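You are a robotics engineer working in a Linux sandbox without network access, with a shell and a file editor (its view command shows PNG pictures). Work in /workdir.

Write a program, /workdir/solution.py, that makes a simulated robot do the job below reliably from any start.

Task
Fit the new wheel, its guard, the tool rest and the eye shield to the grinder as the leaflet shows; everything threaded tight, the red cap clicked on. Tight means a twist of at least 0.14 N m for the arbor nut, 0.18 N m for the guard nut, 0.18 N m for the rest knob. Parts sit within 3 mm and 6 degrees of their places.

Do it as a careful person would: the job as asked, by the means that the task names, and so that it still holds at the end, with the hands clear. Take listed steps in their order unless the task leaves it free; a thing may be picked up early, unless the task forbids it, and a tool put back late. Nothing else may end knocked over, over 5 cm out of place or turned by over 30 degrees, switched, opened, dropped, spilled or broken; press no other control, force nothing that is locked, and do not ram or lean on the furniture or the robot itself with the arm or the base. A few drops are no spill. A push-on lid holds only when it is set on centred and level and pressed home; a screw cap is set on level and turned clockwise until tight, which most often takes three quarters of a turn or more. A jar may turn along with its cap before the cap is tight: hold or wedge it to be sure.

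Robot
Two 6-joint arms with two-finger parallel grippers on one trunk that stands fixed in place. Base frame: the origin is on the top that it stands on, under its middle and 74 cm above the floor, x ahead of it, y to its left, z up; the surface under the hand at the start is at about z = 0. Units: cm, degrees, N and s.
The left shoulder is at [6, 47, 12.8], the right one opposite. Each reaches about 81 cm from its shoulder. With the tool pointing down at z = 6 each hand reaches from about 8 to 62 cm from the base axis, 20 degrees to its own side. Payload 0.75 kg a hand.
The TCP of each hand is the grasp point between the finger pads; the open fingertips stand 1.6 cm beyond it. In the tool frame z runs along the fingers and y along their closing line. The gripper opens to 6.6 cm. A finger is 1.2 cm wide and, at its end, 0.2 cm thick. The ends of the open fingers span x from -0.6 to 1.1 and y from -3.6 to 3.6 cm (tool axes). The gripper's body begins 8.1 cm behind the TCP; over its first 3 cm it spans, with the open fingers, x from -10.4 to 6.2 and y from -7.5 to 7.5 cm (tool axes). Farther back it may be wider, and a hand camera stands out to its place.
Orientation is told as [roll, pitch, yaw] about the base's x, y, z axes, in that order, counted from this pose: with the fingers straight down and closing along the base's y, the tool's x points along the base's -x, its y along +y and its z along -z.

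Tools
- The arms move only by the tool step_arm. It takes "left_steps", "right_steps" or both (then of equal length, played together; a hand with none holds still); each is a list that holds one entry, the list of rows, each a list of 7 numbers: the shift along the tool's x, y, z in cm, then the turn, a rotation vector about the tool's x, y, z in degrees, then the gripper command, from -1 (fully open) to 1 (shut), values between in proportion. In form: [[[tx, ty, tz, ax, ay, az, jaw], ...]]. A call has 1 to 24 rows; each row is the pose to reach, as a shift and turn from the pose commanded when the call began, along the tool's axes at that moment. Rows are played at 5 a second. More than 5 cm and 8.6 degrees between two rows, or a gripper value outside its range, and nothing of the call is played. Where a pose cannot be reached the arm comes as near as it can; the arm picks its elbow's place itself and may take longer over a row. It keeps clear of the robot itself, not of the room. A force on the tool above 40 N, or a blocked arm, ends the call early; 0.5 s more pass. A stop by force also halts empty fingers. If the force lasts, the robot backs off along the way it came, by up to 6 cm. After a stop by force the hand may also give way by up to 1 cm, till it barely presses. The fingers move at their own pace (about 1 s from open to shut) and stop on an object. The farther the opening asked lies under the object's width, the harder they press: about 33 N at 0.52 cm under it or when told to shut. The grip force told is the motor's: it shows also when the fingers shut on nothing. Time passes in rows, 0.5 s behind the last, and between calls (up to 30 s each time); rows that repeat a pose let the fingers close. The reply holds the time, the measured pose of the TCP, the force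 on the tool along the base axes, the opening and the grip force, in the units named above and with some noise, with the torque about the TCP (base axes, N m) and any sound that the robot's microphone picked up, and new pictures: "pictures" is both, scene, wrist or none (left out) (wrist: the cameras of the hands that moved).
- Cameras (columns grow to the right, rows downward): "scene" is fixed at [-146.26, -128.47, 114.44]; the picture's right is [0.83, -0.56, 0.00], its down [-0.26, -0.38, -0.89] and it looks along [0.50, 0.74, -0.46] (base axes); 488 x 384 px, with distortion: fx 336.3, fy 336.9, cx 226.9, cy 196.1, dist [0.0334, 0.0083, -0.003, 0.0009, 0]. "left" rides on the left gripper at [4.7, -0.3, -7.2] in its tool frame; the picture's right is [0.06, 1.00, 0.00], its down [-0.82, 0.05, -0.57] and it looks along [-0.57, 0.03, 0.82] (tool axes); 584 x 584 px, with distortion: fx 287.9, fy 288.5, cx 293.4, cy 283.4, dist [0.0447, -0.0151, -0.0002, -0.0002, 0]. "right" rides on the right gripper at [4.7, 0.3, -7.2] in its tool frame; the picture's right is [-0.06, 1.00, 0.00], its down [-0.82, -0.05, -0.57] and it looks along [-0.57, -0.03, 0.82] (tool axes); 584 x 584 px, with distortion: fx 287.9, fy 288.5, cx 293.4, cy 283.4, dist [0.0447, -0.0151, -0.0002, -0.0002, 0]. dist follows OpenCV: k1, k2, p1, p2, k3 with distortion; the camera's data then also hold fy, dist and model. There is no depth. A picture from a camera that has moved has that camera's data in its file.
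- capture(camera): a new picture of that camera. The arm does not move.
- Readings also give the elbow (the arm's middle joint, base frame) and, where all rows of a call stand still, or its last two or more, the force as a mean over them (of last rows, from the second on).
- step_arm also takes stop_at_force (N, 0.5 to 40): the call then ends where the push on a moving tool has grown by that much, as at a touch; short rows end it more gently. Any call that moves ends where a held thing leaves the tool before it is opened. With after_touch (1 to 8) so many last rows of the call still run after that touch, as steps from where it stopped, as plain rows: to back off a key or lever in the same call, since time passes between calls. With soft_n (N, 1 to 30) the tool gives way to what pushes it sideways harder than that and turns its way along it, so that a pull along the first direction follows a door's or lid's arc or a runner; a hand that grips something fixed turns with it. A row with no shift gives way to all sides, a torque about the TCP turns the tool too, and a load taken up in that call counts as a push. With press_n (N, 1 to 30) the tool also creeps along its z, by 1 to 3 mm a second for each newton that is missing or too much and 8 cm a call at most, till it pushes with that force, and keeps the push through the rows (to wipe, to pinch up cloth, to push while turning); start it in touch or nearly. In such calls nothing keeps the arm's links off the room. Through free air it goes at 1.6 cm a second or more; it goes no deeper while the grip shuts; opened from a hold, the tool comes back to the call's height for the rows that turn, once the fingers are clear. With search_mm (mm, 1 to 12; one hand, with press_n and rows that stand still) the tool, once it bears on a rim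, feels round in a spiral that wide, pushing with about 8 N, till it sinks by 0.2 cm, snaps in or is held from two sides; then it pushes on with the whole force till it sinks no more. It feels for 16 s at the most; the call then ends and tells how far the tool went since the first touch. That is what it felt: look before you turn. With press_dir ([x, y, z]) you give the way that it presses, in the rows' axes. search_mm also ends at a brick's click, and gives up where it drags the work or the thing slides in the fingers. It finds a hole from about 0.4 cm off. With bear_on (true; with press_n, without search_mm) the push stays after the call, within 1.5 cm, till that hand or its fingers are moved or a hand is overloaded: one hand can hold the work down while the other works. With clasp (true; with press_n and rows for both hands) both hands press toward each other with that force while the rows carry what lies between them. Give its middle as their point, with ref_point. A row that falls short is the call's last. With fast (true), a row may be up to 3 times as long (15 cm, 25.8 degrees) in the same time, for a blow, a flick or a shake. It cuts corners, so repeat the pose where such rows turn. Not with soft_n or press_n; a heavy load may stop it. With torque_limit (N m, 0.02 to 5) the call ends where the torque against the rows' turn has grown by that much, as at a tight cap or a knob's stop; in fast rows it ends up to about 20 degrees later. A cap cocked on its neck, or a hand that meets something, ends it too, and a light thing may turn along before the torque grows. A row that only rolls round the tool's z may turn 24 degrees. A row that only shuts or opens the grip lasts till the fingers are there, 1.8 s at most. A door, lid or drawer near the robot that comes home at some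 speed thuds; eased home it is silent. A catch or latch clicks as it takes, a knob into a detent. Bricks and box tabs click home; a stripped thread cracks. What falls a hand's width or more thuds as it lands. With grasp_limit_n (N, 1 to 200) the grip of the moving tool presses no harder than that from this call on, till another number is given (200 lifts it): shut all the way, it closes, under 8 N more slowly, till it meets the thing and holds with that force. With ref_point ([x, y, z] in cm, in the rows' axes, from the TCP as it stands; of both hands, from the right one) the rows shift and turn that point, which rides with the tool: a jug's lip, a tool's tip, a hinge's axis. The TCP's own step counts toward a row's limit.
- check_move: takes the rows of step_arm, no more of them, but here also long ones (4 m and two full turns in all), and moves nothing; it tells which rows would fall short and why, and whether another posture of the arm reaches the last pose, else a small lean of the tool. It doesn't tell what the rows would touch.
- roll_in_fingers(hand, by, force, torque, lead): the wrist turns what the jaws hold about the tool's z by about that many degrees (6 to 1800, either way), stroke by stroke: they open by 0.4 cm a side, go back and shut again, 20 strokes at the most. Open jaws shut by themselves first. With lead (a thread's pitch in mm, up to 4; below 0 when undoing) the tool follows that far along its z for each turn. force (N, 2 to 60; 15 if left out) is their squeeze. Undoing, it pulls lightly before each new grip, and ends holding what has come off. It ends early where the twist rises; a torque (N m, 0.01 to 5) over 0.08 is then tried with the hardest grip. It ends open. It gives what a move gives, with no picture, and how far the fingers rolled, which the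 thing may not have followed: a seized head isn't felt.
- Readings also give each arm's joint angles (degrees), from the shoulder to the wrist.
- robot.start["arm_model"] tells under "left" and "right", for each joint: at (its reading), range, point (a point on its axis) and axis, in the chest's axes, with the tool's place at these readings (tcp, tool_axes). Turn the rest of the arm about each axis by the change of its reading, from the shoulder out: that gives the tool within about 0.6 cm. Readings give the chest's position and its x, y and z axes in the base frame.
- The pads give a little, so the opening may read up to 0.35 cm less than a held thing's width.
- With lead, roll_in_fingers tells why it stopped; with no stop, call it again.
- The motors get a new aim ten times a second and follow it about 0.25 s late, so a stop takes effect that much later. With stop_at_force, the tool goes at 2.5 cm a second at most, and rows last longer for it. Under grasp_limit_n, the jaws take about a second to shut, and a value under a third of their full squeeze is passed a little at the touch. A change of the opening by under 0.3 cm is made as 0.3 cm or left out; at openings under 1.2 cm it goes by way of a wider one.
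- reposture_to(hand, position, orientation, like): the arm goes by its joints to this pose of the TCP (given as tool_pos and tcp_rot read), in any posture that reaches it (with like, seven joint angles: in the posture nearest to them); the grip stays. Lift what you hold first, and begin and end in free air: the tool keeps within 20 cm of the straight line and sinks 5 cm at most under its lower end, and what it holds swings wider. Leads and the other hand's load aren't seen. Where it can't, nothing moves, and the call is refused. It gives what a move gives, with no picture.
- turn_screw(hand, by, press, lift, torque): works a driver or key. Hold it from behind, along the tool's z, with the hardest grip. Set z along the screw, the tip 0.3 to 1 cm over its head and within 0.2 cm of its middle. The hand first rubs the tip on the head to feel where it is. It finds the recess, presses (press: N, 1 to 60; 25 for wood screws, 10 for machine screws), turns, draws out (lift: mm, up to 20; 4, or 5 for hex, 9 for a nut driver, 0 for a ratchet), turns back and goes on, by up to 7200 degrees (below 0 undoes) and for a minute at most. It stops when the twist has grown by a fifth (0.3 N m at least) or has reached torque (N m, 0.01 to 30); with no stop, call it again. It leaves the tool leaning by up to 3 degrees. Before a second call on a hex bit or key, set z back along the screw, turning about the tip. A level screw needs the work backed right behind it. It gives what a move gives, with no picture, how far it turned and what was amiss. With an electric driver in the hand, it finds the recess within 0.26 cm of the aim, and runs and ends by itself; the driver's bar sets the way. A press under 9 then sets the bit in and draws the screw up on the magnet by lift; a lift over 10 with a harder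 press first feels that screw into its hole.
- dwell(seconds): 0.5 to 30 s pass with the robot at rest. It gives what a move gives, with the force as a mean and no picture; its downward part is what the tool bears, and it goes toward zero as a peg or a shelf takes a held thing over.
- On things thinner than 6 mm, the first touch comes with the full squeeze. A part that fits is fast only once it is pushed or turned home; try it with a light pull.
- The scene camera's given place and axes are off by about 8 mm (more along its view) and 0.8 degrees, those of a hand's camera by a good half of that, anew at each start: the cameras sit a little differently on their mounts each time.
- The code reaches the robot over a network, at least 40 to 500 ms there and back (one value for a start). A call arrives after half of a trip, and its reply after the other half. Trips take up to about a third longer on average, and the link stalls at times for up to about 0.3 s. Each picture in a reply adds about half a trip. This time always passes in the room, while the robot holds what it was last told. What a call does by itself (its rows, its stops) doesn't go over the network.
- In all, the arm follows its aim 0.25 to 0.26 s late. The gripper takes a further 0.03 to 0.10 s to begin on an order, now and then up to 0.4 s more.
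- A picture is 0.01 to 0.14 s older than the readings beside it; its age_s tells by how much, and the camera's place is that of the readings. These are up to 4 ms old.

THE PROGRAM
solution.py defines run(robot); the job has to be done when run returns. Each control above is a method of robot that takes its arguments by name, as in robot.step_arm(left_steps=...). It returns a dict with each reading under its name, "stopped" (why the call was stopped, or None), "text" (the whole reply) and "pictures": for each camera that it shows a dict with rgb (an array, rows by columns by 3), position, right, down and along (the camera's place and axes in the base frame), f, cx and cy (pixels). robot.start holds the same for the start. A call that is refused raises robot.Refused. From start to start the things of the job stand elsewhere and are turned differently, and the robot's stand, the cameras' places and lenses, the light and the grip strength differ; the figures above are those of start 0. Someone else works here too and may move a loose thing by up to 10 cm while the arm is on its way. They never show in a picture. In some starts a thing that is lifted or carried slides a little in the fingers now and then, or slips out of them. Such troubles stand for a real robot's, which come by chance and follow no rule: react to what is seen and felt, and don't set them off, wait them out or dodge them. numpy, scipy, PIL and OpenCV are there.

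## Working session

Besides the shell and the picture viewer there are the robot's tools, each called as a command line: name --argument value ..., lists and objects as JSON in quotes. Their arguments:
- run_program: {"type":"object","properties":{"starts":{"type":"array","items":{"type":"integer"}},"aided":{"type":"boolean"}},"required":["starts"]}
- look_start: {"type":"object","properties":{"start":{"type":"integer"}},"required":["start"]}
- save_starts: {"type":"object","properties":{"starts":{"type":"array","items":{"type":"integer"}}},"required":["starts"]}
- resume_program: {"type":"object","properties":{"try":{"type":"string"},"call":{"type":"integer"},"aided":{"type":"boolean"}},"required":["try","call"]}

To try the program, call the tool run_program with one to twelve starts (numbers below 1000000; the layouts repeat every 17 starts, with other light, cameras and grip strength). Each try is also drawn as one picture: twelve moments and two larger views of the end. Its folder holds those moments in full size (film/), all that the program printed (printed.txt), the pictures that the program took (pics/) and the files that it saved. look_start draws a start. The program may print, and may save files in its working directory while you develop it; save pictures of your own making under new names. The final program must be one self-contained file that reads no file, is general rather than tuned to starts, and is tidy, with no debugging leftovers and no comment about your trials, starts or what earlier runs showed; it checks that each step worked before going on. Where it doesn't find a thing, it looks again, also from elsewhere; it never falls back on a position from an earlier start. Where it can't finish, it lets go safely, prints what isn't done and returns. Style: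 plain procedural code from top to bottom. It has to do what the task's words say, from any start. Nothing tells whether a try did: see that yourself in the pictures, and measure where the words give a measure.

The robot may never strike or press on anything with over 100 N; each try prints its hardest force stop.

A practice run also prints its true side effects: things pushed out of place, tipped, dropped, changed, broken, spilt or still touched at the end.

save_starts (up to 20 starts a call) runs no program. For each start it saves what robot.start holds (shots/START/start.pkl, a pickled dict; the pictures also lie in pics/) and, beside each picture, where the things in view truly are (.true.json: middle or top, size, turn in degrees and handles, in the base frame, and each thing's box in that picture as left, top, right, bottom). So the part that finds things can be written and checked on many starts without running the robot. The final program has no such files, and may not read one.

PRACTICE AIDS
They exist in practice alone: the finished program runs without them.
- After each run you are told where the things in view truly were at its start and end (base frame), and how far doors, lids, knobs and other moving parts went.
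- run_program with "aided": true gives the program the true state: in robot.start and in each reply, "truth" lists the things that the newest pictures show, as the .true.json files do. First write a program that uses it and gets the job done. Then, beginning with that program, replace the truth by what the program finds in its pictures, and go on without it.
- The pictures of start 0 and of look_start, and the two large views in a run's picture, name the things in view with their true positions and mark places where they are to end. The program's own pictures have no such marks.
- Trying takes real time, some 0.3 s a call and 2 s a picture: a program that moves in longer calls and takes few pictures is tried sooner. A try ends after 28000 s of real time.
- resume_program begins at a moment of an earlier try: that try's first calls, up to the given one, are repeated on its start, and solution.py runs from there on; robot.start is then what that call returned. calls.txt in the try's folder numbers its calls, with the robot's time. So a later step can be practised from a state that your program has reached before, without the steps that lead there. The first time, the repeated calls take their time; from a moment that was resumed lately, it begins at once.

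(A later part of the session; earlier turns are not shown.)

run_program --starts '[0,1,3,5,6]' --aided true

```text
start 0: the program ran to its end; ended at 574 s after 162 calls; force stops 0; side effects: none; picture: runs/016_start0/film.png
truly, at the start (base frame, cm): guard back middle [43.6, 15.4, 0.7], turned -164.0 degrees; shaft collar middle [40.6, 32.4, 0.5], turned -14.0 degrees; wheel flange middle [62.2, 29.7, 0.4], turned -133.0 degrees; wheel flange middle [26.5, -2.1, 0.4], turned -116.0 degrees; wheel bush middle [29.3, -15.0, 0.8], turned 111.0 degrees; new grinding wheel middle [25.9, 23.5, 3.8], turned -127.0 degrees; guard sleeve middle [14.5, -16.2, 2.3], turned -147.0 degrees; guard sleeve middle [41.0, -34.6, 2.3], turned 60.0 degrees; guard sleeve middle [19.5, -25.2, 2.3], turned -26.0 degrees; guard hood middle [45.0, -22.1, 3.1], turned -91.0 degrees; tool rest middle [22.8, -15.1, 2.6], turned -92.0 degrees; spark guard middle [42.5, -40.0, 2.1], turned 72.0 degrees; eye shield middle [26.7, 44.2, 2.4], turned 16.0 degrees; arbor nut middle [49.9, 1.3, 0.6], turned -168.0 degrees; guard nut middle [27.8, -22.1, 0.8], turned 156.0 degrees; guard nut middle [26.2, 5.5, 0.8], turned -110.0 degrees
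truly, at the end (base frame, cm): motor bearing middle [11.0, 31.2, 0.6], turned -14.0 degrees; guard back middle [43.6, 15.4, 0.7], turned -164.0 degrees; shaft collar middle [40.6, 32.4, 0.5], turned -14.0 degrees; wheel flange middle [26.5, -2.1, 0.4], turned -116.0 degrees; wheel bush middle [29.3, -15.0, 0.8], turned 111.0 degrees; new grinding wheel middle [25.9, 23.5, 3.8], turned -127.0 degrees; guard sleeve middle [19.5, -25.2, 2.3], turned -26.0 degrees; guard hood middle [45.0, -22.1, 3.1], turned -91.0 degrees; tool rest middle [31.7, -6.0, 15.1], turned -88.0 degrees; spark guard middle [33.2, 3.6, 14.6], turned -89.0 degrees; eye shield middle [30.1, 2.4, 15.7], turned -92.0 degrees; arbor nut middle [49.9, 1.3, 0.6], turned -168.0 degrees; guard nut middle [27.8, -22.1, 0.8], turned 156.0 degrees; guard nut middle [26.2, 5.5, 0.8], turned -110.0 degrees; guard nut middle [24.9, -28.2, 0.8], turned 100.0 degrees; post cap middle [32.5, 4.2, 18.8], turned -83.0 degrees

start 1: the program ran to its end; ended at 883 s after 223 calls; force stops 9, the hardest at 40 N; side effects: none; picture: runs/016_start1/film.png
truly, at the start (base frame, cm): guard back middle [54.8, -9.0, 0.7], turned 126.0 degrees; wheel flange middle [34.3, 15.6, 0.4], turned -145.0 degrees; wheel bush middle [23.3, -20.7, 0.8], turned 78.0 degrees; new grinding wheel middle [49.3, 13.2, 3.8], turned -113.0 degrees; guard sleeve middle [43.5, -71.1, 2.3], turned -9.0 degrees; guard sleeve middle [20.7, -56.3, 2.3], turned -179.0 degrees; guard sleeve middle [28.2, -45.9, 2.3], turned 173.0 degrees; guard hood middle [45.7, -43.5, 3.1], turned -90.0 degrees; spark guard middle [29.9, -62.3, 2.1], turned 146.0 degrees; eye shield middle [17.7, -12.7, 2.4], turned -26.0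 degrees; arbor nut middle [25.2, -32.6, 0.6], turned -69.0 degrees; guard nut middle [32.9, -43.2, 0.8], turned -89.0 degrees; guard nut middle [12.4, -64.0, 0.8], turned 16.0 degrees; rest knob middle [20.9, -38.5, 1.3], turned 129.0 degrees; swivel head middle [40.0, 49.5, 3.3], turned -90.0 degrees; peg board middle [36.8, -59.5, 1.4], turned -90.0 degrees
truly, at the end (base frame, cm): guard back middle [54.8, -9.0, 0.7], turned 126.0 degrees; shaft collar middle [37.8, -7.0, 0.5], turned -57.0 degrees; wheel flange middle [32.1, 3.6, 0.4], turned 97.0 degrees; wheel flange middle [34.3, 15.6, 0.4], turned -145.0 degrees; wheel bush middle [23.3, -20.7, 0.8], turned 78.0 degrees; new grinding wheel middle [49.3, 13.2, 3.8], turned -113.0 degrees; guard sleeve middle [43.5, -71.1, 2.3], turned -9.0 degrees; guard sleeve middle [20.7, -56.3, 2.3], turned -179.0 degrees; guard sleeve middle [28.2, -45.9, 2.3], turned 173.0 degrees; guard hood middle [45.7, -43.5, 3.1], turned -90.0 degrees; tool rest middle [31.7, -26.0, 15.1], turned -93.0 degrees; spark guard middle [33.2, -16.4, 14.6], turned -89.0 degrees; eye shield middle [30.2, -17.7, 15.7], turned -90.0 degrees; arbor nut middle [25.2, -32.6, 0.6], turned -69.0 degrees; guard nut middle [32.9, -43.2, 0.8], turned -89.0 degrees; guard nut middle [12.4, -64.0, 0.8], turned 16.0 degrees

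start 3: the program ran to its end; ended at 1379 s after 382 calls; force stops 0; side effects: none; picture: runs/016_start3/film.png
truly, at the start (base frame, cm): motor bearing middle [16.4, 9.9, 0.6], turned -94.0 degrees; guard back middle [40.7, 17.5, 0.7], turned -125.0 degrees; wheel flange middle [23.7, 16.8, 0.4], turned 15.0 degrees; wheel flange middle [4.1, 15.4, 0.4], turned 25.0 degrees; new grinding wheel middle [52.1, 36.1, 3.8], turned -102.0 degrees; guard sleeve middle [23.7, -36.9, 2.3], turned 81.0 degrees; guard sleeve middle [39.4, -45.9, 3.5], turned 52.0 degrees; guard sleeve middle [33.9, -48.0, 2.3], turned -64.0 degrees; guard hood middle [44.9, -23.0, 3.1], turned -89.0 degrees; tool rest middle [25.7, -21.7, 2.6], turned 107.0 degrees; spark guard middle [27.4, -51.9, 2.1], turned -154.0 degrees; eye shield middle [20.8, 33.0, 2.4], turned 31.0 degrees; guard nut middle [30.7, -13.6, 0.8], turned -11.0 degrees; guard nut middle [31.8, -32.3, 0.8], turned -54.0 degrees; guard nut middle [51.1, -37.3, 0.8], turned 163.0 degrees; peg board middle [40.4, -40.6, 1.4], turned -109.0 degrees
truly, at the end (base frame, cm): motor bearing middle [16.4, 9.9, 0.6], turned -94.0 degrees; guard back middle [42.1, -2.0, 13.2], turned -90.0 degrees; shaft collar middle [24.9, -8.3, 0.5], turned -87.0 degrees; wheel flange middle [4.1, 15.4, 0.4], turned 25.0 degrees; new grinding wheel middle [52.1, 36.1, 3.8], turned -102.0 degrees; guard sleeve middle [48.4, -1.9, 15.0], turned -13.0 degrees; guard sleeve middle [36.8, 5.4, 15.1], turned -149.0 degrees; guard hood middle [42.2, -1.9, 15.9], turned -90.0 degrees; tool rest middle [25.7, -21.7, 2.6], turned 107.0 degrees; guard nut middle [74.0, 27.6, 1.3], turned -97.0 degrees; guard nut middle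 [48.4, -2.0, 18.4], turned -21.0 degrees; wheel end leaflet middle [64.9, -35.1, 13.3], turned -89.0 degrees; wheel block middle [52.1, 36.1, 1.5], turned -102.0 degrees; swivel head middle [40.0, 69.5, 3.3], turned -90.0 degrees; peg board middle [40.4, -40.6, 1.4], turned -109.0 degrees

start 5: the program ran to its end; ended at 565 s after 170 calls; force stops 0; side effects: none; picture: runs/016_start5/film.png
truly, at the start (base frame, cm): guard back middle [47.5, 24.5, 0.7], turned -5.0 degrees; shaft collar middle [47.3, 11.6, 0.5], turned 35.0 degrees; wheel flange middle [25.0, 19.9, 0.4], turned 146.0 degrees; wheel flange middle [33.4, 17.9, 0.4], turned -3.0 degrees; wheel bush middle [26.6, 5.8, 0.8], turned -100.0 degrees; new grinding wheel middle [45.2, 42.5, 3.8], turned -86.0 degrees; guard sleeve middle [27.1, -21.1, 2.3], turned -5.0 degrees; guard sleeve middle [25.6, -38.5, 2.3], turned -131.0 degrees; guard sleeve middle [24.3, -24.2, 2.3], turned 106.0 degrees; guard hood middle [38.2, -16.6, 3.1], turned -97.0 degrees; tool rest middle [12.9, -27.1, 2.6], turned -62.0 degrees; spark guard middle [19.7, -18.2, 2.1], turned 142.0 degrees; eye shield middle [23.2, 39.9, 2.4], turned -56.0 degrees; arbor nut middle [24.0, -6.2, 0.6], turned 67.0 degrees; guard nut middle [39.7, 12.0, 0.8], turned -47.0 degrees; guard nut middle [16.9, -5.4, 0.8], turned -137.0 degrees
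truly, at the end (base frame, cm): guard back middle [37.2, 3.0, 13.2], turned -90.0 degrees; shaft collar middle [47.3, 11.6, 0.5], turned 35.0 degrees; wheel flange middle [25.0, 19.9, 0.4], turned 146.0 degrees; wheel flange middle [33.4, 17.9, 0.4], turned -3.0 degrees; new grinding wheel middle [45.2, 42.5, 3.8], turned -86.0 degrees; guard hood middle [37.2, 3.0, 15.9], turned -90.0 degrees; tool rest middle [12.9, -27.1, 2.6], turned -62.0 degrees; spark guard middle [19.7, -18.2, 2.1], turned 142.0 degrees; eye shield middle [23.2, 39.9, 2.4], turned -56.0 degrees; arbor nut middle [24.0, -6.2, 0.6], turned 67.0 degrees; guard nut middle [43.4, 3.0, 18.4], turned 50.0 degrees; rest knob middle [44.8, -30.4, 1.3], turned -66.0 degrees; peg board middle [31.8, -34.5, 1.4], turned -90.0 degrees; wheel end leaflet middle [58.9, -26.0, 13.3], turned -90.0 degrees

start 6: the program ran to its end; ended at 232 s after 63 calls; force stops 0; side effects: none; picture: runs/016_start6/film.png
truly, at the start (base frame, cm): motor bearing middle [24.1, 5.9, 0.6], turned -21.0 degrees; guard back middle [47.3, 20.2, 0.7], turned 163.0 degrees; shaft collar middle [19.6, -1.3, 0.5], turned -49.0 degrees; wheel flange middle [8.2, 8.5, 0.4], turned -135.0 degrees; wheel flange middle [33.0, 14.4, 0.4], turned 178.0 degrees; new grinding wheel middle [30.1, 41.5, 3.8], turned -105.0 degrees; guard sleeve middle [36.4, -46.0, 2.3], turned 84.0 degrees; guard hood middle [40.2, -17.6, 3.1], turned -89.0 degrees; tool rest middle [19.7, -17.3, 2.6], turned 131.0 degrees; spark guard middle [29.0, -46.4, 2.1], turned 114.0 degrees; eye shield middle [0.4, 19.6, 2.4], turned -55.0 degrees; arbor nut middle [18.0, 4.8, 0.6], turned -107.0 degrees; guard nut middle [20.5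, -10.0, 0.8], turned -58.0 degrees; guard nut middle [27.2, 12.4, 0.8], turned 78.0 degrees; guard nut middle [49.6, 0.0, 0.8], turned -19.0 degrees; rest knob middle [44.8, -31.7, 1.3], turned -131.0 degrees
truly, at the end (base frame, cm): motor bearing middle [24.1, 5.9, 0.6], turned -21.0 degrees; guard back middle [47.3, 20.2, 0.7], turned 163.0 degrees; wheel flange middle [8.2, 8.5, 0.4], turned -135.0 degrees; wheel flange middle [33.0, 14.4, 0.4], turned 178.0 degrees; new grinding wheel middle [30.1, 41.5, 3.8], turned -105.0 degrees; guard hood middle [40.2, -17.6, 3.1], turned -89.0 degrees; tool rest middle [19.7, -17.3, 2.6], turned 131.0 degrees; spark guard middle [13.9, 17.3, 2.1], turned 26.0 degrees; eye shield middle [25.2, 7.3, 14.9], turned -90.0 degrees; guard nut middle [27.2, 12.4, 0.8], turned 78.0 degrees; post cap middle [22.2, 18.7, 0.7], turned 154.0 degrees; wheel block middle [30.1, 41.5, 1.5], turned -105.0 degrees; swivel head middle [35.0, 74.4, 3.3], turned -90.0 degrees
```

```bash
cd /workdir; cat > dev/o.sh <<'E'
#!/bin/sh
# compact view of a run's out.txt
grep -v '   fits' /workdir/runs/$1/out.txt | sed -e "s/'//g" -e 's/  */ /g' -e 's/\[ /[/g' -e 's/ \]/]/g' -e 's/\([[ -]\)0\./\1./g' -e '/ sink /s/ T \[[^]]*\].*//' -e '/ near /s/ T \[[^]]*\].*//' -e '/ aim /s/ T \[[^]]*\].*//' -e '/ sink /s/ rot \[[^]]*\]//' -e 's/ g [0-9.]*//' -e 's/, / /g' | cut -c1-${2:-220}
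E
dev/o.sh 016_start0 200 | grep -v ' near \| close '; dev/o.sh 016_start6 200| grep -v ' near \| close '
```

```text
0 layout 0 /workdir/runs/016_start0
14 cal True
14 True 166.1563789844513
14 missing [bush]
16 dumped state
16 ===== tool rest .34 right 20.0 [21.33 -16.19 -.] l0.0 y-2 184 48
22 picked F [.9 . -5.5] T [.17 -.07 .06] w .39 [-.1 . -.09] rot [-.3 -. .4]
26 measured .73 [.06 -.04 -.07 -.64 -.02 .52] [30.31 -7.37 15.61] l0.4 y0 true [31.7 -6.2] z15.4 y-89 t0
26 aim [.1 -.13 3.01] rot [-.4 . .3] F [4.3 10.9 2.3]
26 floor .0
27 sink 14.55 [-.06 -.03 2.08] F [3.9 9.8 1.8]
28 sink 13.5 [-.02 -.02 1.1] F [-.3 1.2 -3.]
29 measured .7 [.01 .02 -.06 .19 .25 -.01] [30.16 -7.26 13.67] l0.6 y0 true [31.6 -6.1] z13.5 y-89 t1
30 sink 12.9 [.02 -.01 .4] F [.4 1.8 .9]
31 measured .67 [.01 -.03 .02 -.35 -.09 .09] [30.22 -7.28 13.04] l0.3 y0 true [31.6 -6.1] z12.8 y-90 t1
32 sink 12.5 [. .04 .05] F [-.1 5.1 13.2]
32 down True
34 seen .76 [. -.02 .05] rot [-.5 -.3 -.2] true [31.6 -6.1] z12.5 y-90 t0
34 STEP 15 tool rest True
34 ===== knob .05 right 10.0 [14.27 -2.81 .] l0.0 y-163 234 51
40 ! step_arm {right hand out of reach approached as far as the arm can: row 4 (row 4: joint 6 at its end (1 is at the shoulder); short by .3 cm and 1.0 degrees)}
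43 picked F [.4 .9 -3.8] T [.17 .01 -.01] w 2.37 [.09 . -.11] rot [.4 .2 -.9]
49 measured .59 [.22 .18 -.26 1.48 -1.44 .79] [30.53 -7.19 15.68] l2.8 y1 true 
49 aim [.33 .05 2.38] rot [2.1 -1.8 .5] F [.6 1. 1.4]
51 measured .58 [.01 .01 -.19 -.82 1.02 -.71] [30.25 -7.14 15.43] l1.0 y-0 true 
51 aim [.05 .1 2.13] rot [-.6 .8 -.4] F [-3.4 -7.7 -3.2]
52 swing 84.0 -84.0
54 sink 13.8 [.01 .03 .53] F [-1.7 -.9 4.5]
55 turned 0 14.1 [.01 . .49] rot [. .1 -167.7] F [-2.9 -8.3 -3.] T [.39 -.13 .07] w 2.37 true 
56 back 169 [.09 -.06 .05] true 
57 turned 1 14.05 [.03 .01 .73] rot [-. .2 -167.5] F [-4.4 -8.8 .] T [.32 -.32 .12] w 2.53 true 
59 back 168 [.1 -.02 .03] true [30.9 -7.4] z13.8 y-164 t0
59 nut .68 [-.15 .26 .02] rot [-2.3 -5. 19.5] 13.322184115247198
60 turned 2 13.32 [.1 -.04 -.] rot [-. .1 -167.6] F [-3.5 -8.1 -3.] T [.31 -.38 .06] w 2.65 true [30.9 -7.4] z13.8 y24 t0
61 back 167 [-.04 . -.02] true [30.9 -7.4] z13.8 y24 t0
62 turned 3 13.3 [.01 .05 -.03] rot [-.2 .3 -167.7] F [-4.7 -10.1 -1.8] T [.5 -.39 .08] w 2.76 true [30.9 -7.4] z13.7 y-145 t0
63 back 168 [-.03 -. .02] true [30.9 -7.4] z13.7 y-146 t0
64 turned 4 13.3 [.02 .03 -.03] rot [.2 .3 -167.6] F [-4. -8.5 -.7] T [.34 -.23 .05] w 2.85 true [30.9 -7.4] z13.7 y46 t0
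65 back 168 [-.01 -. -.09] true [30.9 -7.4] z13.7 y46 t0
66 turned 5 13.3 [.02 .04 .01] rot [.1 .4 -167.5] F [-2.8 -8. -2.6] T [.22 -.13 .09] w 2.81 true [30.9 -7.4] z13.6 y-121 t0
68 back 167 [-.02 .03 -.03] true [30.9 -7.4] z13.6 y-121 t0
68 nut .63 [-.14 . .07] rot [-8. -.8 -21.6] 13.365246570486285
69 turned 6 13.37 [.02 .03 .05] rot [.1 .7 -167.5] F [-3.5 -8.3 -3.4] T [.43 -.26 .09] w 2.69 true [30.9 -7.4] z13.6 y72 t0
70 back 167 [-.01 -.04 .01] true [30.9 -7.4] z13.6 y72 t0
71 turned 7 13.32 [.06 .02 -.05] rot [.1 .4 -167.9] F [-3. -8.8 -2.4] T [.34 -.16 .11] w 2.53 true [30.9 -7.4] z13.5 y-95 t0
72 back 168 [.03 -. -.04] true [30.9 -7.4] z13.5 y-95 t0
73 turned 8 13.3 [.01 .02 .02] rot [-.2 . -167.6] F [-5. -9.7 .4] T [.4 -.3 .09] w 2.37 true [30.9 -7.4] z13.5 y97 t0
74 back 168 [-.02 .02 .05] true [30.9 -7.4] z13.5 y97 t0
75 turned 9 13.3 [-. .02 -.04] rot [-.3 -.1 -167.5] F [-5.2 -9.2 -.1] T [.28 -.11 .05] w 2.53 true [30.9 -7.4] z13.4 y-73 t0
77 back 168 [.07 .01 -.02] true [30.9 -7.4] z13.4 y-73 t0
77 nut .67 [.15 .12 -.01] rot [-3.3 -8.6 19.8] 13.294155345396497
78 turned 10 13.3 [.02 .02 -.02] rot [-.2 . -167.9] F [-3.6 -7.6 .3] T [.38 -.42 .09] w 2.69 true [30.9 -7.4] z13.4 y118 t0
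79 back 168 [.08 .07 -.02] true [30.9 -7.4] z13.4 y118 t0
80 turned 11 13.3 [.03 . -.01] rot [. . -167.7] F [-3.1 -8.9 -3.] T [.51 -.46 .11] w 2.78 true [30.9 -7.4] z13.3 y-52 t0
81 back 168 [-.03 .02 -.] true [30.9 -7.4] z13.3 y-52 t0
82 ! step_arm stopped in row 24 (right hand): the torque grew by the amount asked; the commanded pose is now the measured one
82 turned 12 13.3 [-. .03 -.04] rot [-.3 -.1 -165.8] F [1.5 4.3 8.] T [-.07 .12 -.19] w 2.83 true [30.9 -7.4] z13.3 y143 t0
82 down True
83 seen .44 [-.11 .06 -.8] rot [5.9 3.4 -87.9] true [30.9 -7.4] z13.3 y143 t0
83 STEP 16 knob False
83 ===== spark guard 3.79 right 10.0 [42.22 -40.68 -.] l0.0 y162 True 452 53
90 picked F [.1 .3 -4.6] T [.02 -.15 .03] w .21 [.12 -. -.09] rot [.1 .1 .]
95 ===== spark guard 1.29 left 10.0 [13.96 7.9 .] l0.0 y0 488 54
102 picked F [.7 . -5.6] T [-.18 -.1 -.02] w .21 [-.09 -. -.2] rot [.4 -.2 -.1]
106 measured .52 [.17 .15 -.07 -.17 -.34 -4.8] [31.85 4.78 20.55] l0.2 y-5 true [33.2 3.8] z20.4 y-95 t1
106 aim [.07 .37 7.95] rot [.1 -.2 -4.9] F [8.4 -13.1 5.6]
108 measured .55 [.01 -.01 -.06 -.01 -.21 -.14] [31.89 4.45 20.48] l0.5 y0 true [33.2 3.5] z20.4 y-90 t1
108 aim [.11 .04 7.88] rot [-.2 -.5 -.1] F [-5.1 11.1 -6.2]
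108 floor .0
109 sink 19.5 [-.13 -.11 6.49] F [6.3 -12.1 5.]
110 sink 18.45 [-.05 .04 5.86] F [1.8 -2.5 -1.8]
111 measured .54 [.02 .01 -.01 .24 .03 -.] [31.68 4.49 18.48] l0.3 y0 true [33.1 3.6] z18.3 y-90 t1
112 sink 17.6 [-.01 .07 5.25] F [6. -8.9 .9]
113 measured .58 [-. -.04 .01 .17 .31 .07] [31.76 4.41 17.85] l0.2 y0 true [33.2 3.6] z17.7 y-90 t1
114 sink 15.65 [-.03 -. 3.17] F [7.2 -12.7 4.6]
115 sink 13.57 [.02 -. 1.31] F [4.7 -10.2 2.3]
116 sink 12.9 [.02 .02 .38] F [5.5 -10.1 4.]
117 sink 12.5 [-.03 .02 .01] F [5.9 -8.7 5.8]
117 down True
119 seen .61 [-. -.02 -.05] rot [-.2 -.4 1.3] true [33.2 3.6] z12.5 y-89 t0
119 STEP 17 spark guard True
119 ===== eye shield 1.72 left 30.0 [23.55 45.93 -.] l0.0 y107 593 57
127 picked F [1.2 .7 -5.8] T [-.09 -.16 -.07] w 1.7 [.07 . -.21] rot [.2 .2 -.1]
131 measured .6 [.01 .02 -.03 -.06 -1.35 -.95] [31.68 4.77 20.32] l1.2 y-1 true [29.9 2.7] z20.1 y-93 t0
131 aim [-.1 .35 6.92] rot [.5 -1.1 -.9] F [1.5 -3.2 .9]
131 floor .0
132 sink 19.5 [-.01 .21 6.3] F [1. -3. 3.4]
133 sink 18.45 [.05 .21 5.01] F [-.5 1.8 -1.8]
134 measured .53 [.1 .01 -.02 .08 -.11 .09] [31.92 4.58 18.5] l0.3 y0 true [30.2 2.5] z18.2 y-92 t1
135 sink 17.6 [.12 .02 4.03] F [2.2 -6.9 3.7]
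136 measured .54 [.03 .04 .05 .13 -1.27 1.36] [31.9 4.47 17.54] l1.4 y1 true [30.2 2.4] z17.1 y-91 t1
137 sink 15.34 [.04 .04 2.47] F [1.5 -6.3 5.1]
138 sink 13.7 [.01 -.01 .85] F [1.3 -2.8 6.3]
139 sink 13.7 [. .01 .8] F [-1.9 -1. 4.6]
140 sink 13.7 [. -.01 .63] F [-2.1 2.6 2.2]
141 sink 13.3 [-.01 .01 .45] F [-1. -1.5 5.9]
141 down True
143 seen .71 [-.01 .02 -.02] rot [1.1 .1 -1.8] true [30.1 2.4] z13.2 y-92 t1
143 STEP 18 eye shield True
143 ===== cap .83 right 30.0 [31.97 -19.39 -.] l0.0 y-12 694 59
151 picked F [.5 .3 -4.2] T [.13 -.06 .11] w 1.59 [.02 . -.04] rot [.3 -.2 -.2]
155 measured .72 [.05 .07 -.05 .42 -.16 -.] [32.06 4.31 20.45] l0.3 y60 true [32.8 4.1] z20.3 y-82 t0
155 aim [.28 -.1 2.25] rot [.3 -.1 -.2] F [2.6 4.8 1.9]
156 sink 19.5 [.01 -.07 1.12] F [2.6 4.2 2.6]
157 sink 18.6 [-.01 -.07 .18] F [.7 -1.8 -2.6]
157 cap true [32.5 4.2] z18.3 y-82 t0
158 sink 18.15 [.03 .02 .14] F [3.5 9.3 7.]
158 cap true [32.5 4.2] z18.2 y-82 t0
159 ! step_arm {heard: snap}
159 sink 17.75 [.05 -. .03] F [.4 1. 11.]
159 cap true [32.5 4.2] z18.1 y-82 t0
160 sink 17.35 [.07 .01 .04] F [. -.7 14.5]
160 cap true [32.5 4.2] z18.1 y-83 t0
160 down True
162 seen .65 [.03 .01 -.01] rot [. -.1 .] true [32.5 4.2] z18.1 y-83 t0
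162 STEP 19 cap True
0 layout 6 /workdir/runs/016_start6
14 cal True
14 True 153.90618085861206
14 missing []
16 dumped state
16 ===== spark guard 4.38 right 20.0 [29.93 -46.92 -.] l0.0 y-157 True 172 49
21 search spark guard [28.98 -48.17 -.] 3 [([22.1 -40.85 -.] l0.0 y-169 .73)]
21 ===== spark guard 4.36 right 30.0 [22.1 -40.85 -.] l0.0 y-169 True 188 50
28 picked F [-.8 1.8 -6.] T [-.01 -.2 -.08] w .2 [.02 . -.08] rot [.1 -.1 .]
35 ===== spark guard .16 left .0 [13.99 16.16 .] l0.0 y120 223 51
35 no route right [14.09 15.93 9.97] l149.1 y-105 [24. -44. 31.] l180.0 y-170
35 no route left [23.6 44.13 31.06] l179.9 y170 [14.73 18.91 10.06] l180.0 y-105
35 ===== spark guard .16 left .0 [13.99 16.16 .] l0.0 y120 224 51
35 no route right [14.09 15.93 9.97] l149.1 y-105 [24. -44. 31.] l180.0 y-170
35 no route left [23.6 44.13 31.06] l179.9 y170 [14.73 18.91 10.06] l180.0 y-105
35 ===== spark guard .16 left .0 [13.99 16.16 .] l0.0 y120 224 52
35 no route right [14.09 15.93 9.97] l149.1 y-105 [24. -44. 31.] l180.0 y-170
35 no route left [23.6 44.13 31.06] l179.9 y170 [14.73 18.91 10.06] l180.0 y-105
35 ===== spark guard .16 left .0 [13.99 16.16 .] l0.0 y120 225 52
35 no route right [14.09 15.93 9.97] l149.1 y-105 [24. -44. 31.] l180.0 y-170
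35 no route left [23.6 44.13 31.06] l179.9 y170 [14.73 18.91 10.06] l180.0 y-105
35 ===== spark guard .16 left .0 [13.99 16.16 .] l0.0 y120 225 53
35 no route right [14.09 15.93 9.97] l149.1 y-105 [24. -44. 31.] l180.0 y-170
35 no route left [23.6 44.13 31.06] l179.9 y170 [14.73 18.91 10.06] l180.0 y-105
35 STEP 17 spark guard False
35 ===== eye shield .19 left 10.0 [1.46 22.32 .] l0.0 y35 226 53
35 no route right [14.09 15.93 9.97] l149.1 y-105 [24. -44. 31.] l180.0 y-170
41 picked F [.5 -.7 -4.9] T [-.18 .09 .01] w 1.65 [-.01 . -.03] rot [.1 -.2 .1]
41 no route left [.69 21.99 10.72] l170.6 y-145 [28.03 9.02 26.71] l170.2 y-180
41 no route right [13.95 15.76 10.29] l149.1 y-105 [24. -44. 31.] l180.0 y-170
41 no route left [.69 21.99 10.72] l170.6 y-145 [24.38 24. 7.96] l170.2 y-180
41 no route left [.69 21.99 10.72] l170.6 y-145 [24.33 24.18 7.96] l170.2 y-150
41 no route left [.69 21.99 10.72] l170.6 y-145 [24.19 24.32 7.96] l170.2 y-120
41 no route left [.69 21.99 10.72] l170.6 y-145 [24. 24.38 7.96] l170.2 y-90
46 ===== eye shield .19 left 10.0 [23.99 23.93 .] l0.0 y150 258 57
46 no route right [13.91 15.72 10.73] l148.8 y-105 [24. -44. 31.] l180.0 y-170
52 picked F [-.9 .8 -4.7] T [-.13 -.08 .01] w 1.65 [.02 . -.03] rot [. -. -.1]
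54 no route right [13.89 15.73 11.] l148.6 y-105 [23.08 -2.71 21.67] l138.0 y-105
55 measured .74 [-.07 -. -.01 -.02 1.22 .81] [27.56 9.07 20.87] l1.3 y1 true [25.2 7.3] z20.6 y-89 t1
55 aim [-.09 .05 7.47] rot [-.5 1.2 .6] F [4.7 -8.2 3.4]
55 floor .0
56 sink 19.5 [-.06 .09 6.21] F [4.4 -9.1 3.9]
57 sink 18.45 [-.06 .09 5.01] F [3.2 -8.3 2.4]
57 measured .77 [-.02 .01 -. .07 .09 .11] [27.6 9.13 18.41] l0.2 y1 true [25.2 7.4] z18.1 y-90 t1
58 sink 17.6 [-.11 .04 4.24] F [3.3 -6.1 1.6]
58 measured .78 [-.01 -.01 -.01 -. .12 .1] [27.51 9.05 17.63] l0.3 y0 true [25.1 7.3] z17.4 y-90 t1
59 sink 15.43 [-.06 .04 2.27] F [2.4 -5.9 2.8]
60 sink 13.7 [-.03 .01 .68] F [.7 -1.1 2.8]
61 sink 13.3 [-.05 .05 -.17] F [.7 -2.5 3.5]
61 down True
62 seen .78 [-.06 .01 -.62] rot [1.1 -.7 .3] true [25.2 7.3] z12.4 y-90 t1
62 STEP 18 eye shield True
62 ===== cap .0 left 10.0 [22.34 18.47 -.] l0.0 y0 306 60
62 no route right [13.88 15.75 11.22] l148.3 y-105 [24. -44. 31.] l180.0 y-170
62 no route left [26.88 9. 23.58] l168.7 y179 [21.51 18.47 7.9] l170.0 y-180
62 ===== cap .0 left 10.0 [22.34 18.47 -.] l0.0 y0 307 61
62 no route right [13.88 15.75 11.22] l148.3 y-105 [24. -44. 31.] l180.0 y-170
62 no route left [26.88 9. 23.58] l168.7 y179 [21.51 18.47 7.9] l170.0 y-180
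62 ===== cap .0 left 10.0 [22.34 18.47 -.] l0.0 y0 308 62
62 no route right [13.88 15.75 11.22] l148.3 y-105 [24. -44. 31.] l180.0 y-170
62 no route left [26.88 9. 23.58] l168.7 y179 [21.51 18.47 7.9] l170.0 y-180
62 ===== cap .0 left 10.0 [22.34 18.47 -.] l0.0 y0 309 63
62 no route right [13.88 15.75 11.22] l148.3 y-105 [24. -44. 31.] l180.0 y-170
62 no route left [26.88 9. 23.58] l168.7 y179 [21.51 18.47 7.9] l170.0 y-180
62 ===== cap .0 left 10.0 [22.34 18.47 -.] l0.0 y0 310 64
62 no route right [13.88 15.75 11.22] l148.3 y-105 [24. -44. 31.] l180.0 y-170
62 no route left [26.88 9. 23.58] l168.7 y179 [21.51 18.47 7.9] l170.0 y-180
62 ===== cap .0 left 10.0 [22.34 18.47 -.] l0.0 y0 311 64
62 no route right [13.88 15.75 11.22] l148.3 y-105 [24. -44. 31.] l180.0 y-170
62 no route left [26.88 9. 23.58] l168.7 y179 [21.51 18.47 7.9] l170.0 y-180
62 ===== cap .0 left 10.0 [22.34 18.47 -.] l0.0 y0 312 65
62 no route right [13.88 15.75 11.22] l148.3 y-105 [24. -44. 31.] l180.0 y-170
62 no route left [26.88 9. 23.58] l168.7 y179 [21.51 18.47 7.9] l170.0 y-180
62 STEP 19 cap False
62 ===== tool rest 1.4 right 20.0 [19.62 -15.94 .] l0.0 y-140 313 66
63 no route right [13.88 15.75 11.28] l148.3 y-105 [23.2 -18.13 10.81] l160.0 y40
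63 ===== tool rest 1.4 right 20.0 [19.62 -15.94 .] l0.0 y-140 318 66
63 no route right [13.88 15.75 11.28] l148.3 y-105 [23.2 -18.13 10.81] l160.0 y40
63 ===== tool rest 1.4 right 20.0 [19.62 -15.94 .] l0.0 y-140 318 67
63 no route right [13.88 15.75 11.28] l148.3 y-105 [23.2 -18.13 10.81] l160.0 y40
63 ===== tool rest 1.4 right 20.0 [19.62 -15.94 .] l0.0 y-140 318 67
63 no route right [13.88 15.75 11.28] l148.3 y-105 [23.2 -18.13 10.81] l160.0 y40
63 ===== tool rest 1.4 right 20.0 [19.62 -15.94 .] l0.0 y-140 319 67
63 no route right [13.88 15.75 11.28] l148.3 y-105 [23.2 -18.13 10.81] l160.0 y40
63 ===== tool rest 1.4 right 20.0 [19.62 -15.94 .] l0.0 y-140 319 67
63 no route right [13.88 15.75 11.28] l148.3 y-105 [23.2 -18.13 10.81] l160.0 y40
63 ===== tool rest 1.4 right 20.0 [19.62 -15.94 .] l0.0 y-140 319 68
63 no route right [13.88 15.75 11.28] l148.3 y-105 [23.2 -18.13 10.81] l160.0 y40
63 STEP 15 tool rest False
63 ===== knob .05 right 10.0 [44.82 -31.97 .] l0.0 y-23 320 69
63 no route right [13.88 15.75 11.28] l148.3 y-105 [44.05 -32.27 8.8] l170.0 y-158
63 ===== knob .05 right 10.0 [44.82 -31.97 .] l0.0 y-23 321 69
63 no route right [13.88 15.75 11.28] l148.3 y-105 [44.05 -32.27 8.8] l170.0 y-158
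63 ===== knob .05 right 10.0 [44.82 -31.97 .] l0.0 y-23 322 71
63 no route right [13.88 15.75 11.28] l148.3 y-105 [44.05 -32.27 8.8] l170.0 y-158
63 ===== knob .05 right 10.0 [44.82 -31.97 .] l0.0 y-23 323 72
63 no route right [13.88 15.75 11.28] l148.3 y-105 [44.05 -32.27 8.8] l170.0 y-158
63 ===== knob .05 right 10.0 [44.82 -31.97 .] l0.0 y-23 325 73
63 no route right [13.88 15.75 11.28] l148.3 y-105 [44.05 -32.27 8.8] l170.0 y-158
63 ===== knob .05 right 10.0 [44.82 -31.97 .] l0.0 y-23 325 74
63 no route right [13.88 15.75 11.28] l148.3 y-105 [44.05 -32.27 8.8] l170.0 y-158
63 ===== knob .05 right 10.0 [44.82 -31.97 .] l0.0 y-23 326 75
63 no route right [13.88 15.75 11.28] l148.3 y-105 [44.05 -32.27 8.8] l170.0 y-158
63 STEP 16 knob False
```

```bash
cd /workdir; wc -l src/*.py dev/*.py; ls runs | tail -12
```

```text
   169 src/s1_kin.py
   128 src/s2a_solids.py
    23 src/s2b_hand.py
    76 src/s2c_models.py
    60 src/s3_cam.py
   151 src/s3b_fit.py
   138 src/s4_cal.py
   194 src/s5_find.py
   151 src/s6_room.py
   154 src/s6b_move.py
   181 src/s7_plan.py
    94 src/s8_survey.py
   293 src/s9_handle.py
   119 src/t1_job.py
    25 dev/base0.py
    26 dev/camu.py
     8 dev/data.py
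    57 dev/dbg.py
    17 dev/e1.py
    35 dev/e2.py
     8 dev/e3.py
     9 dev/e4.py
     8 dev/e5.py
    16 dev/fit_close.py
    47 dev/fit_finger.py
    25 dev/fit_grinder.py
    41 dev/fit_parts.py
    96 dev/load.py
     7 dev/m.py
    10 dev/mkstate.py
    21 dev/mont.py
    89 dev/sfm.py
    31 dev/x2.py
    70 dev/x_base.py
    98 dev/x_survey.py
    12 dev/z.py
    10 dev/zr.py
  2697 total
012_start1
013_start1
014_start1
015_start0
015_start1
015_start3
015_start5
016_start0
016_start1
016_start3
016_start5
016_start6
```

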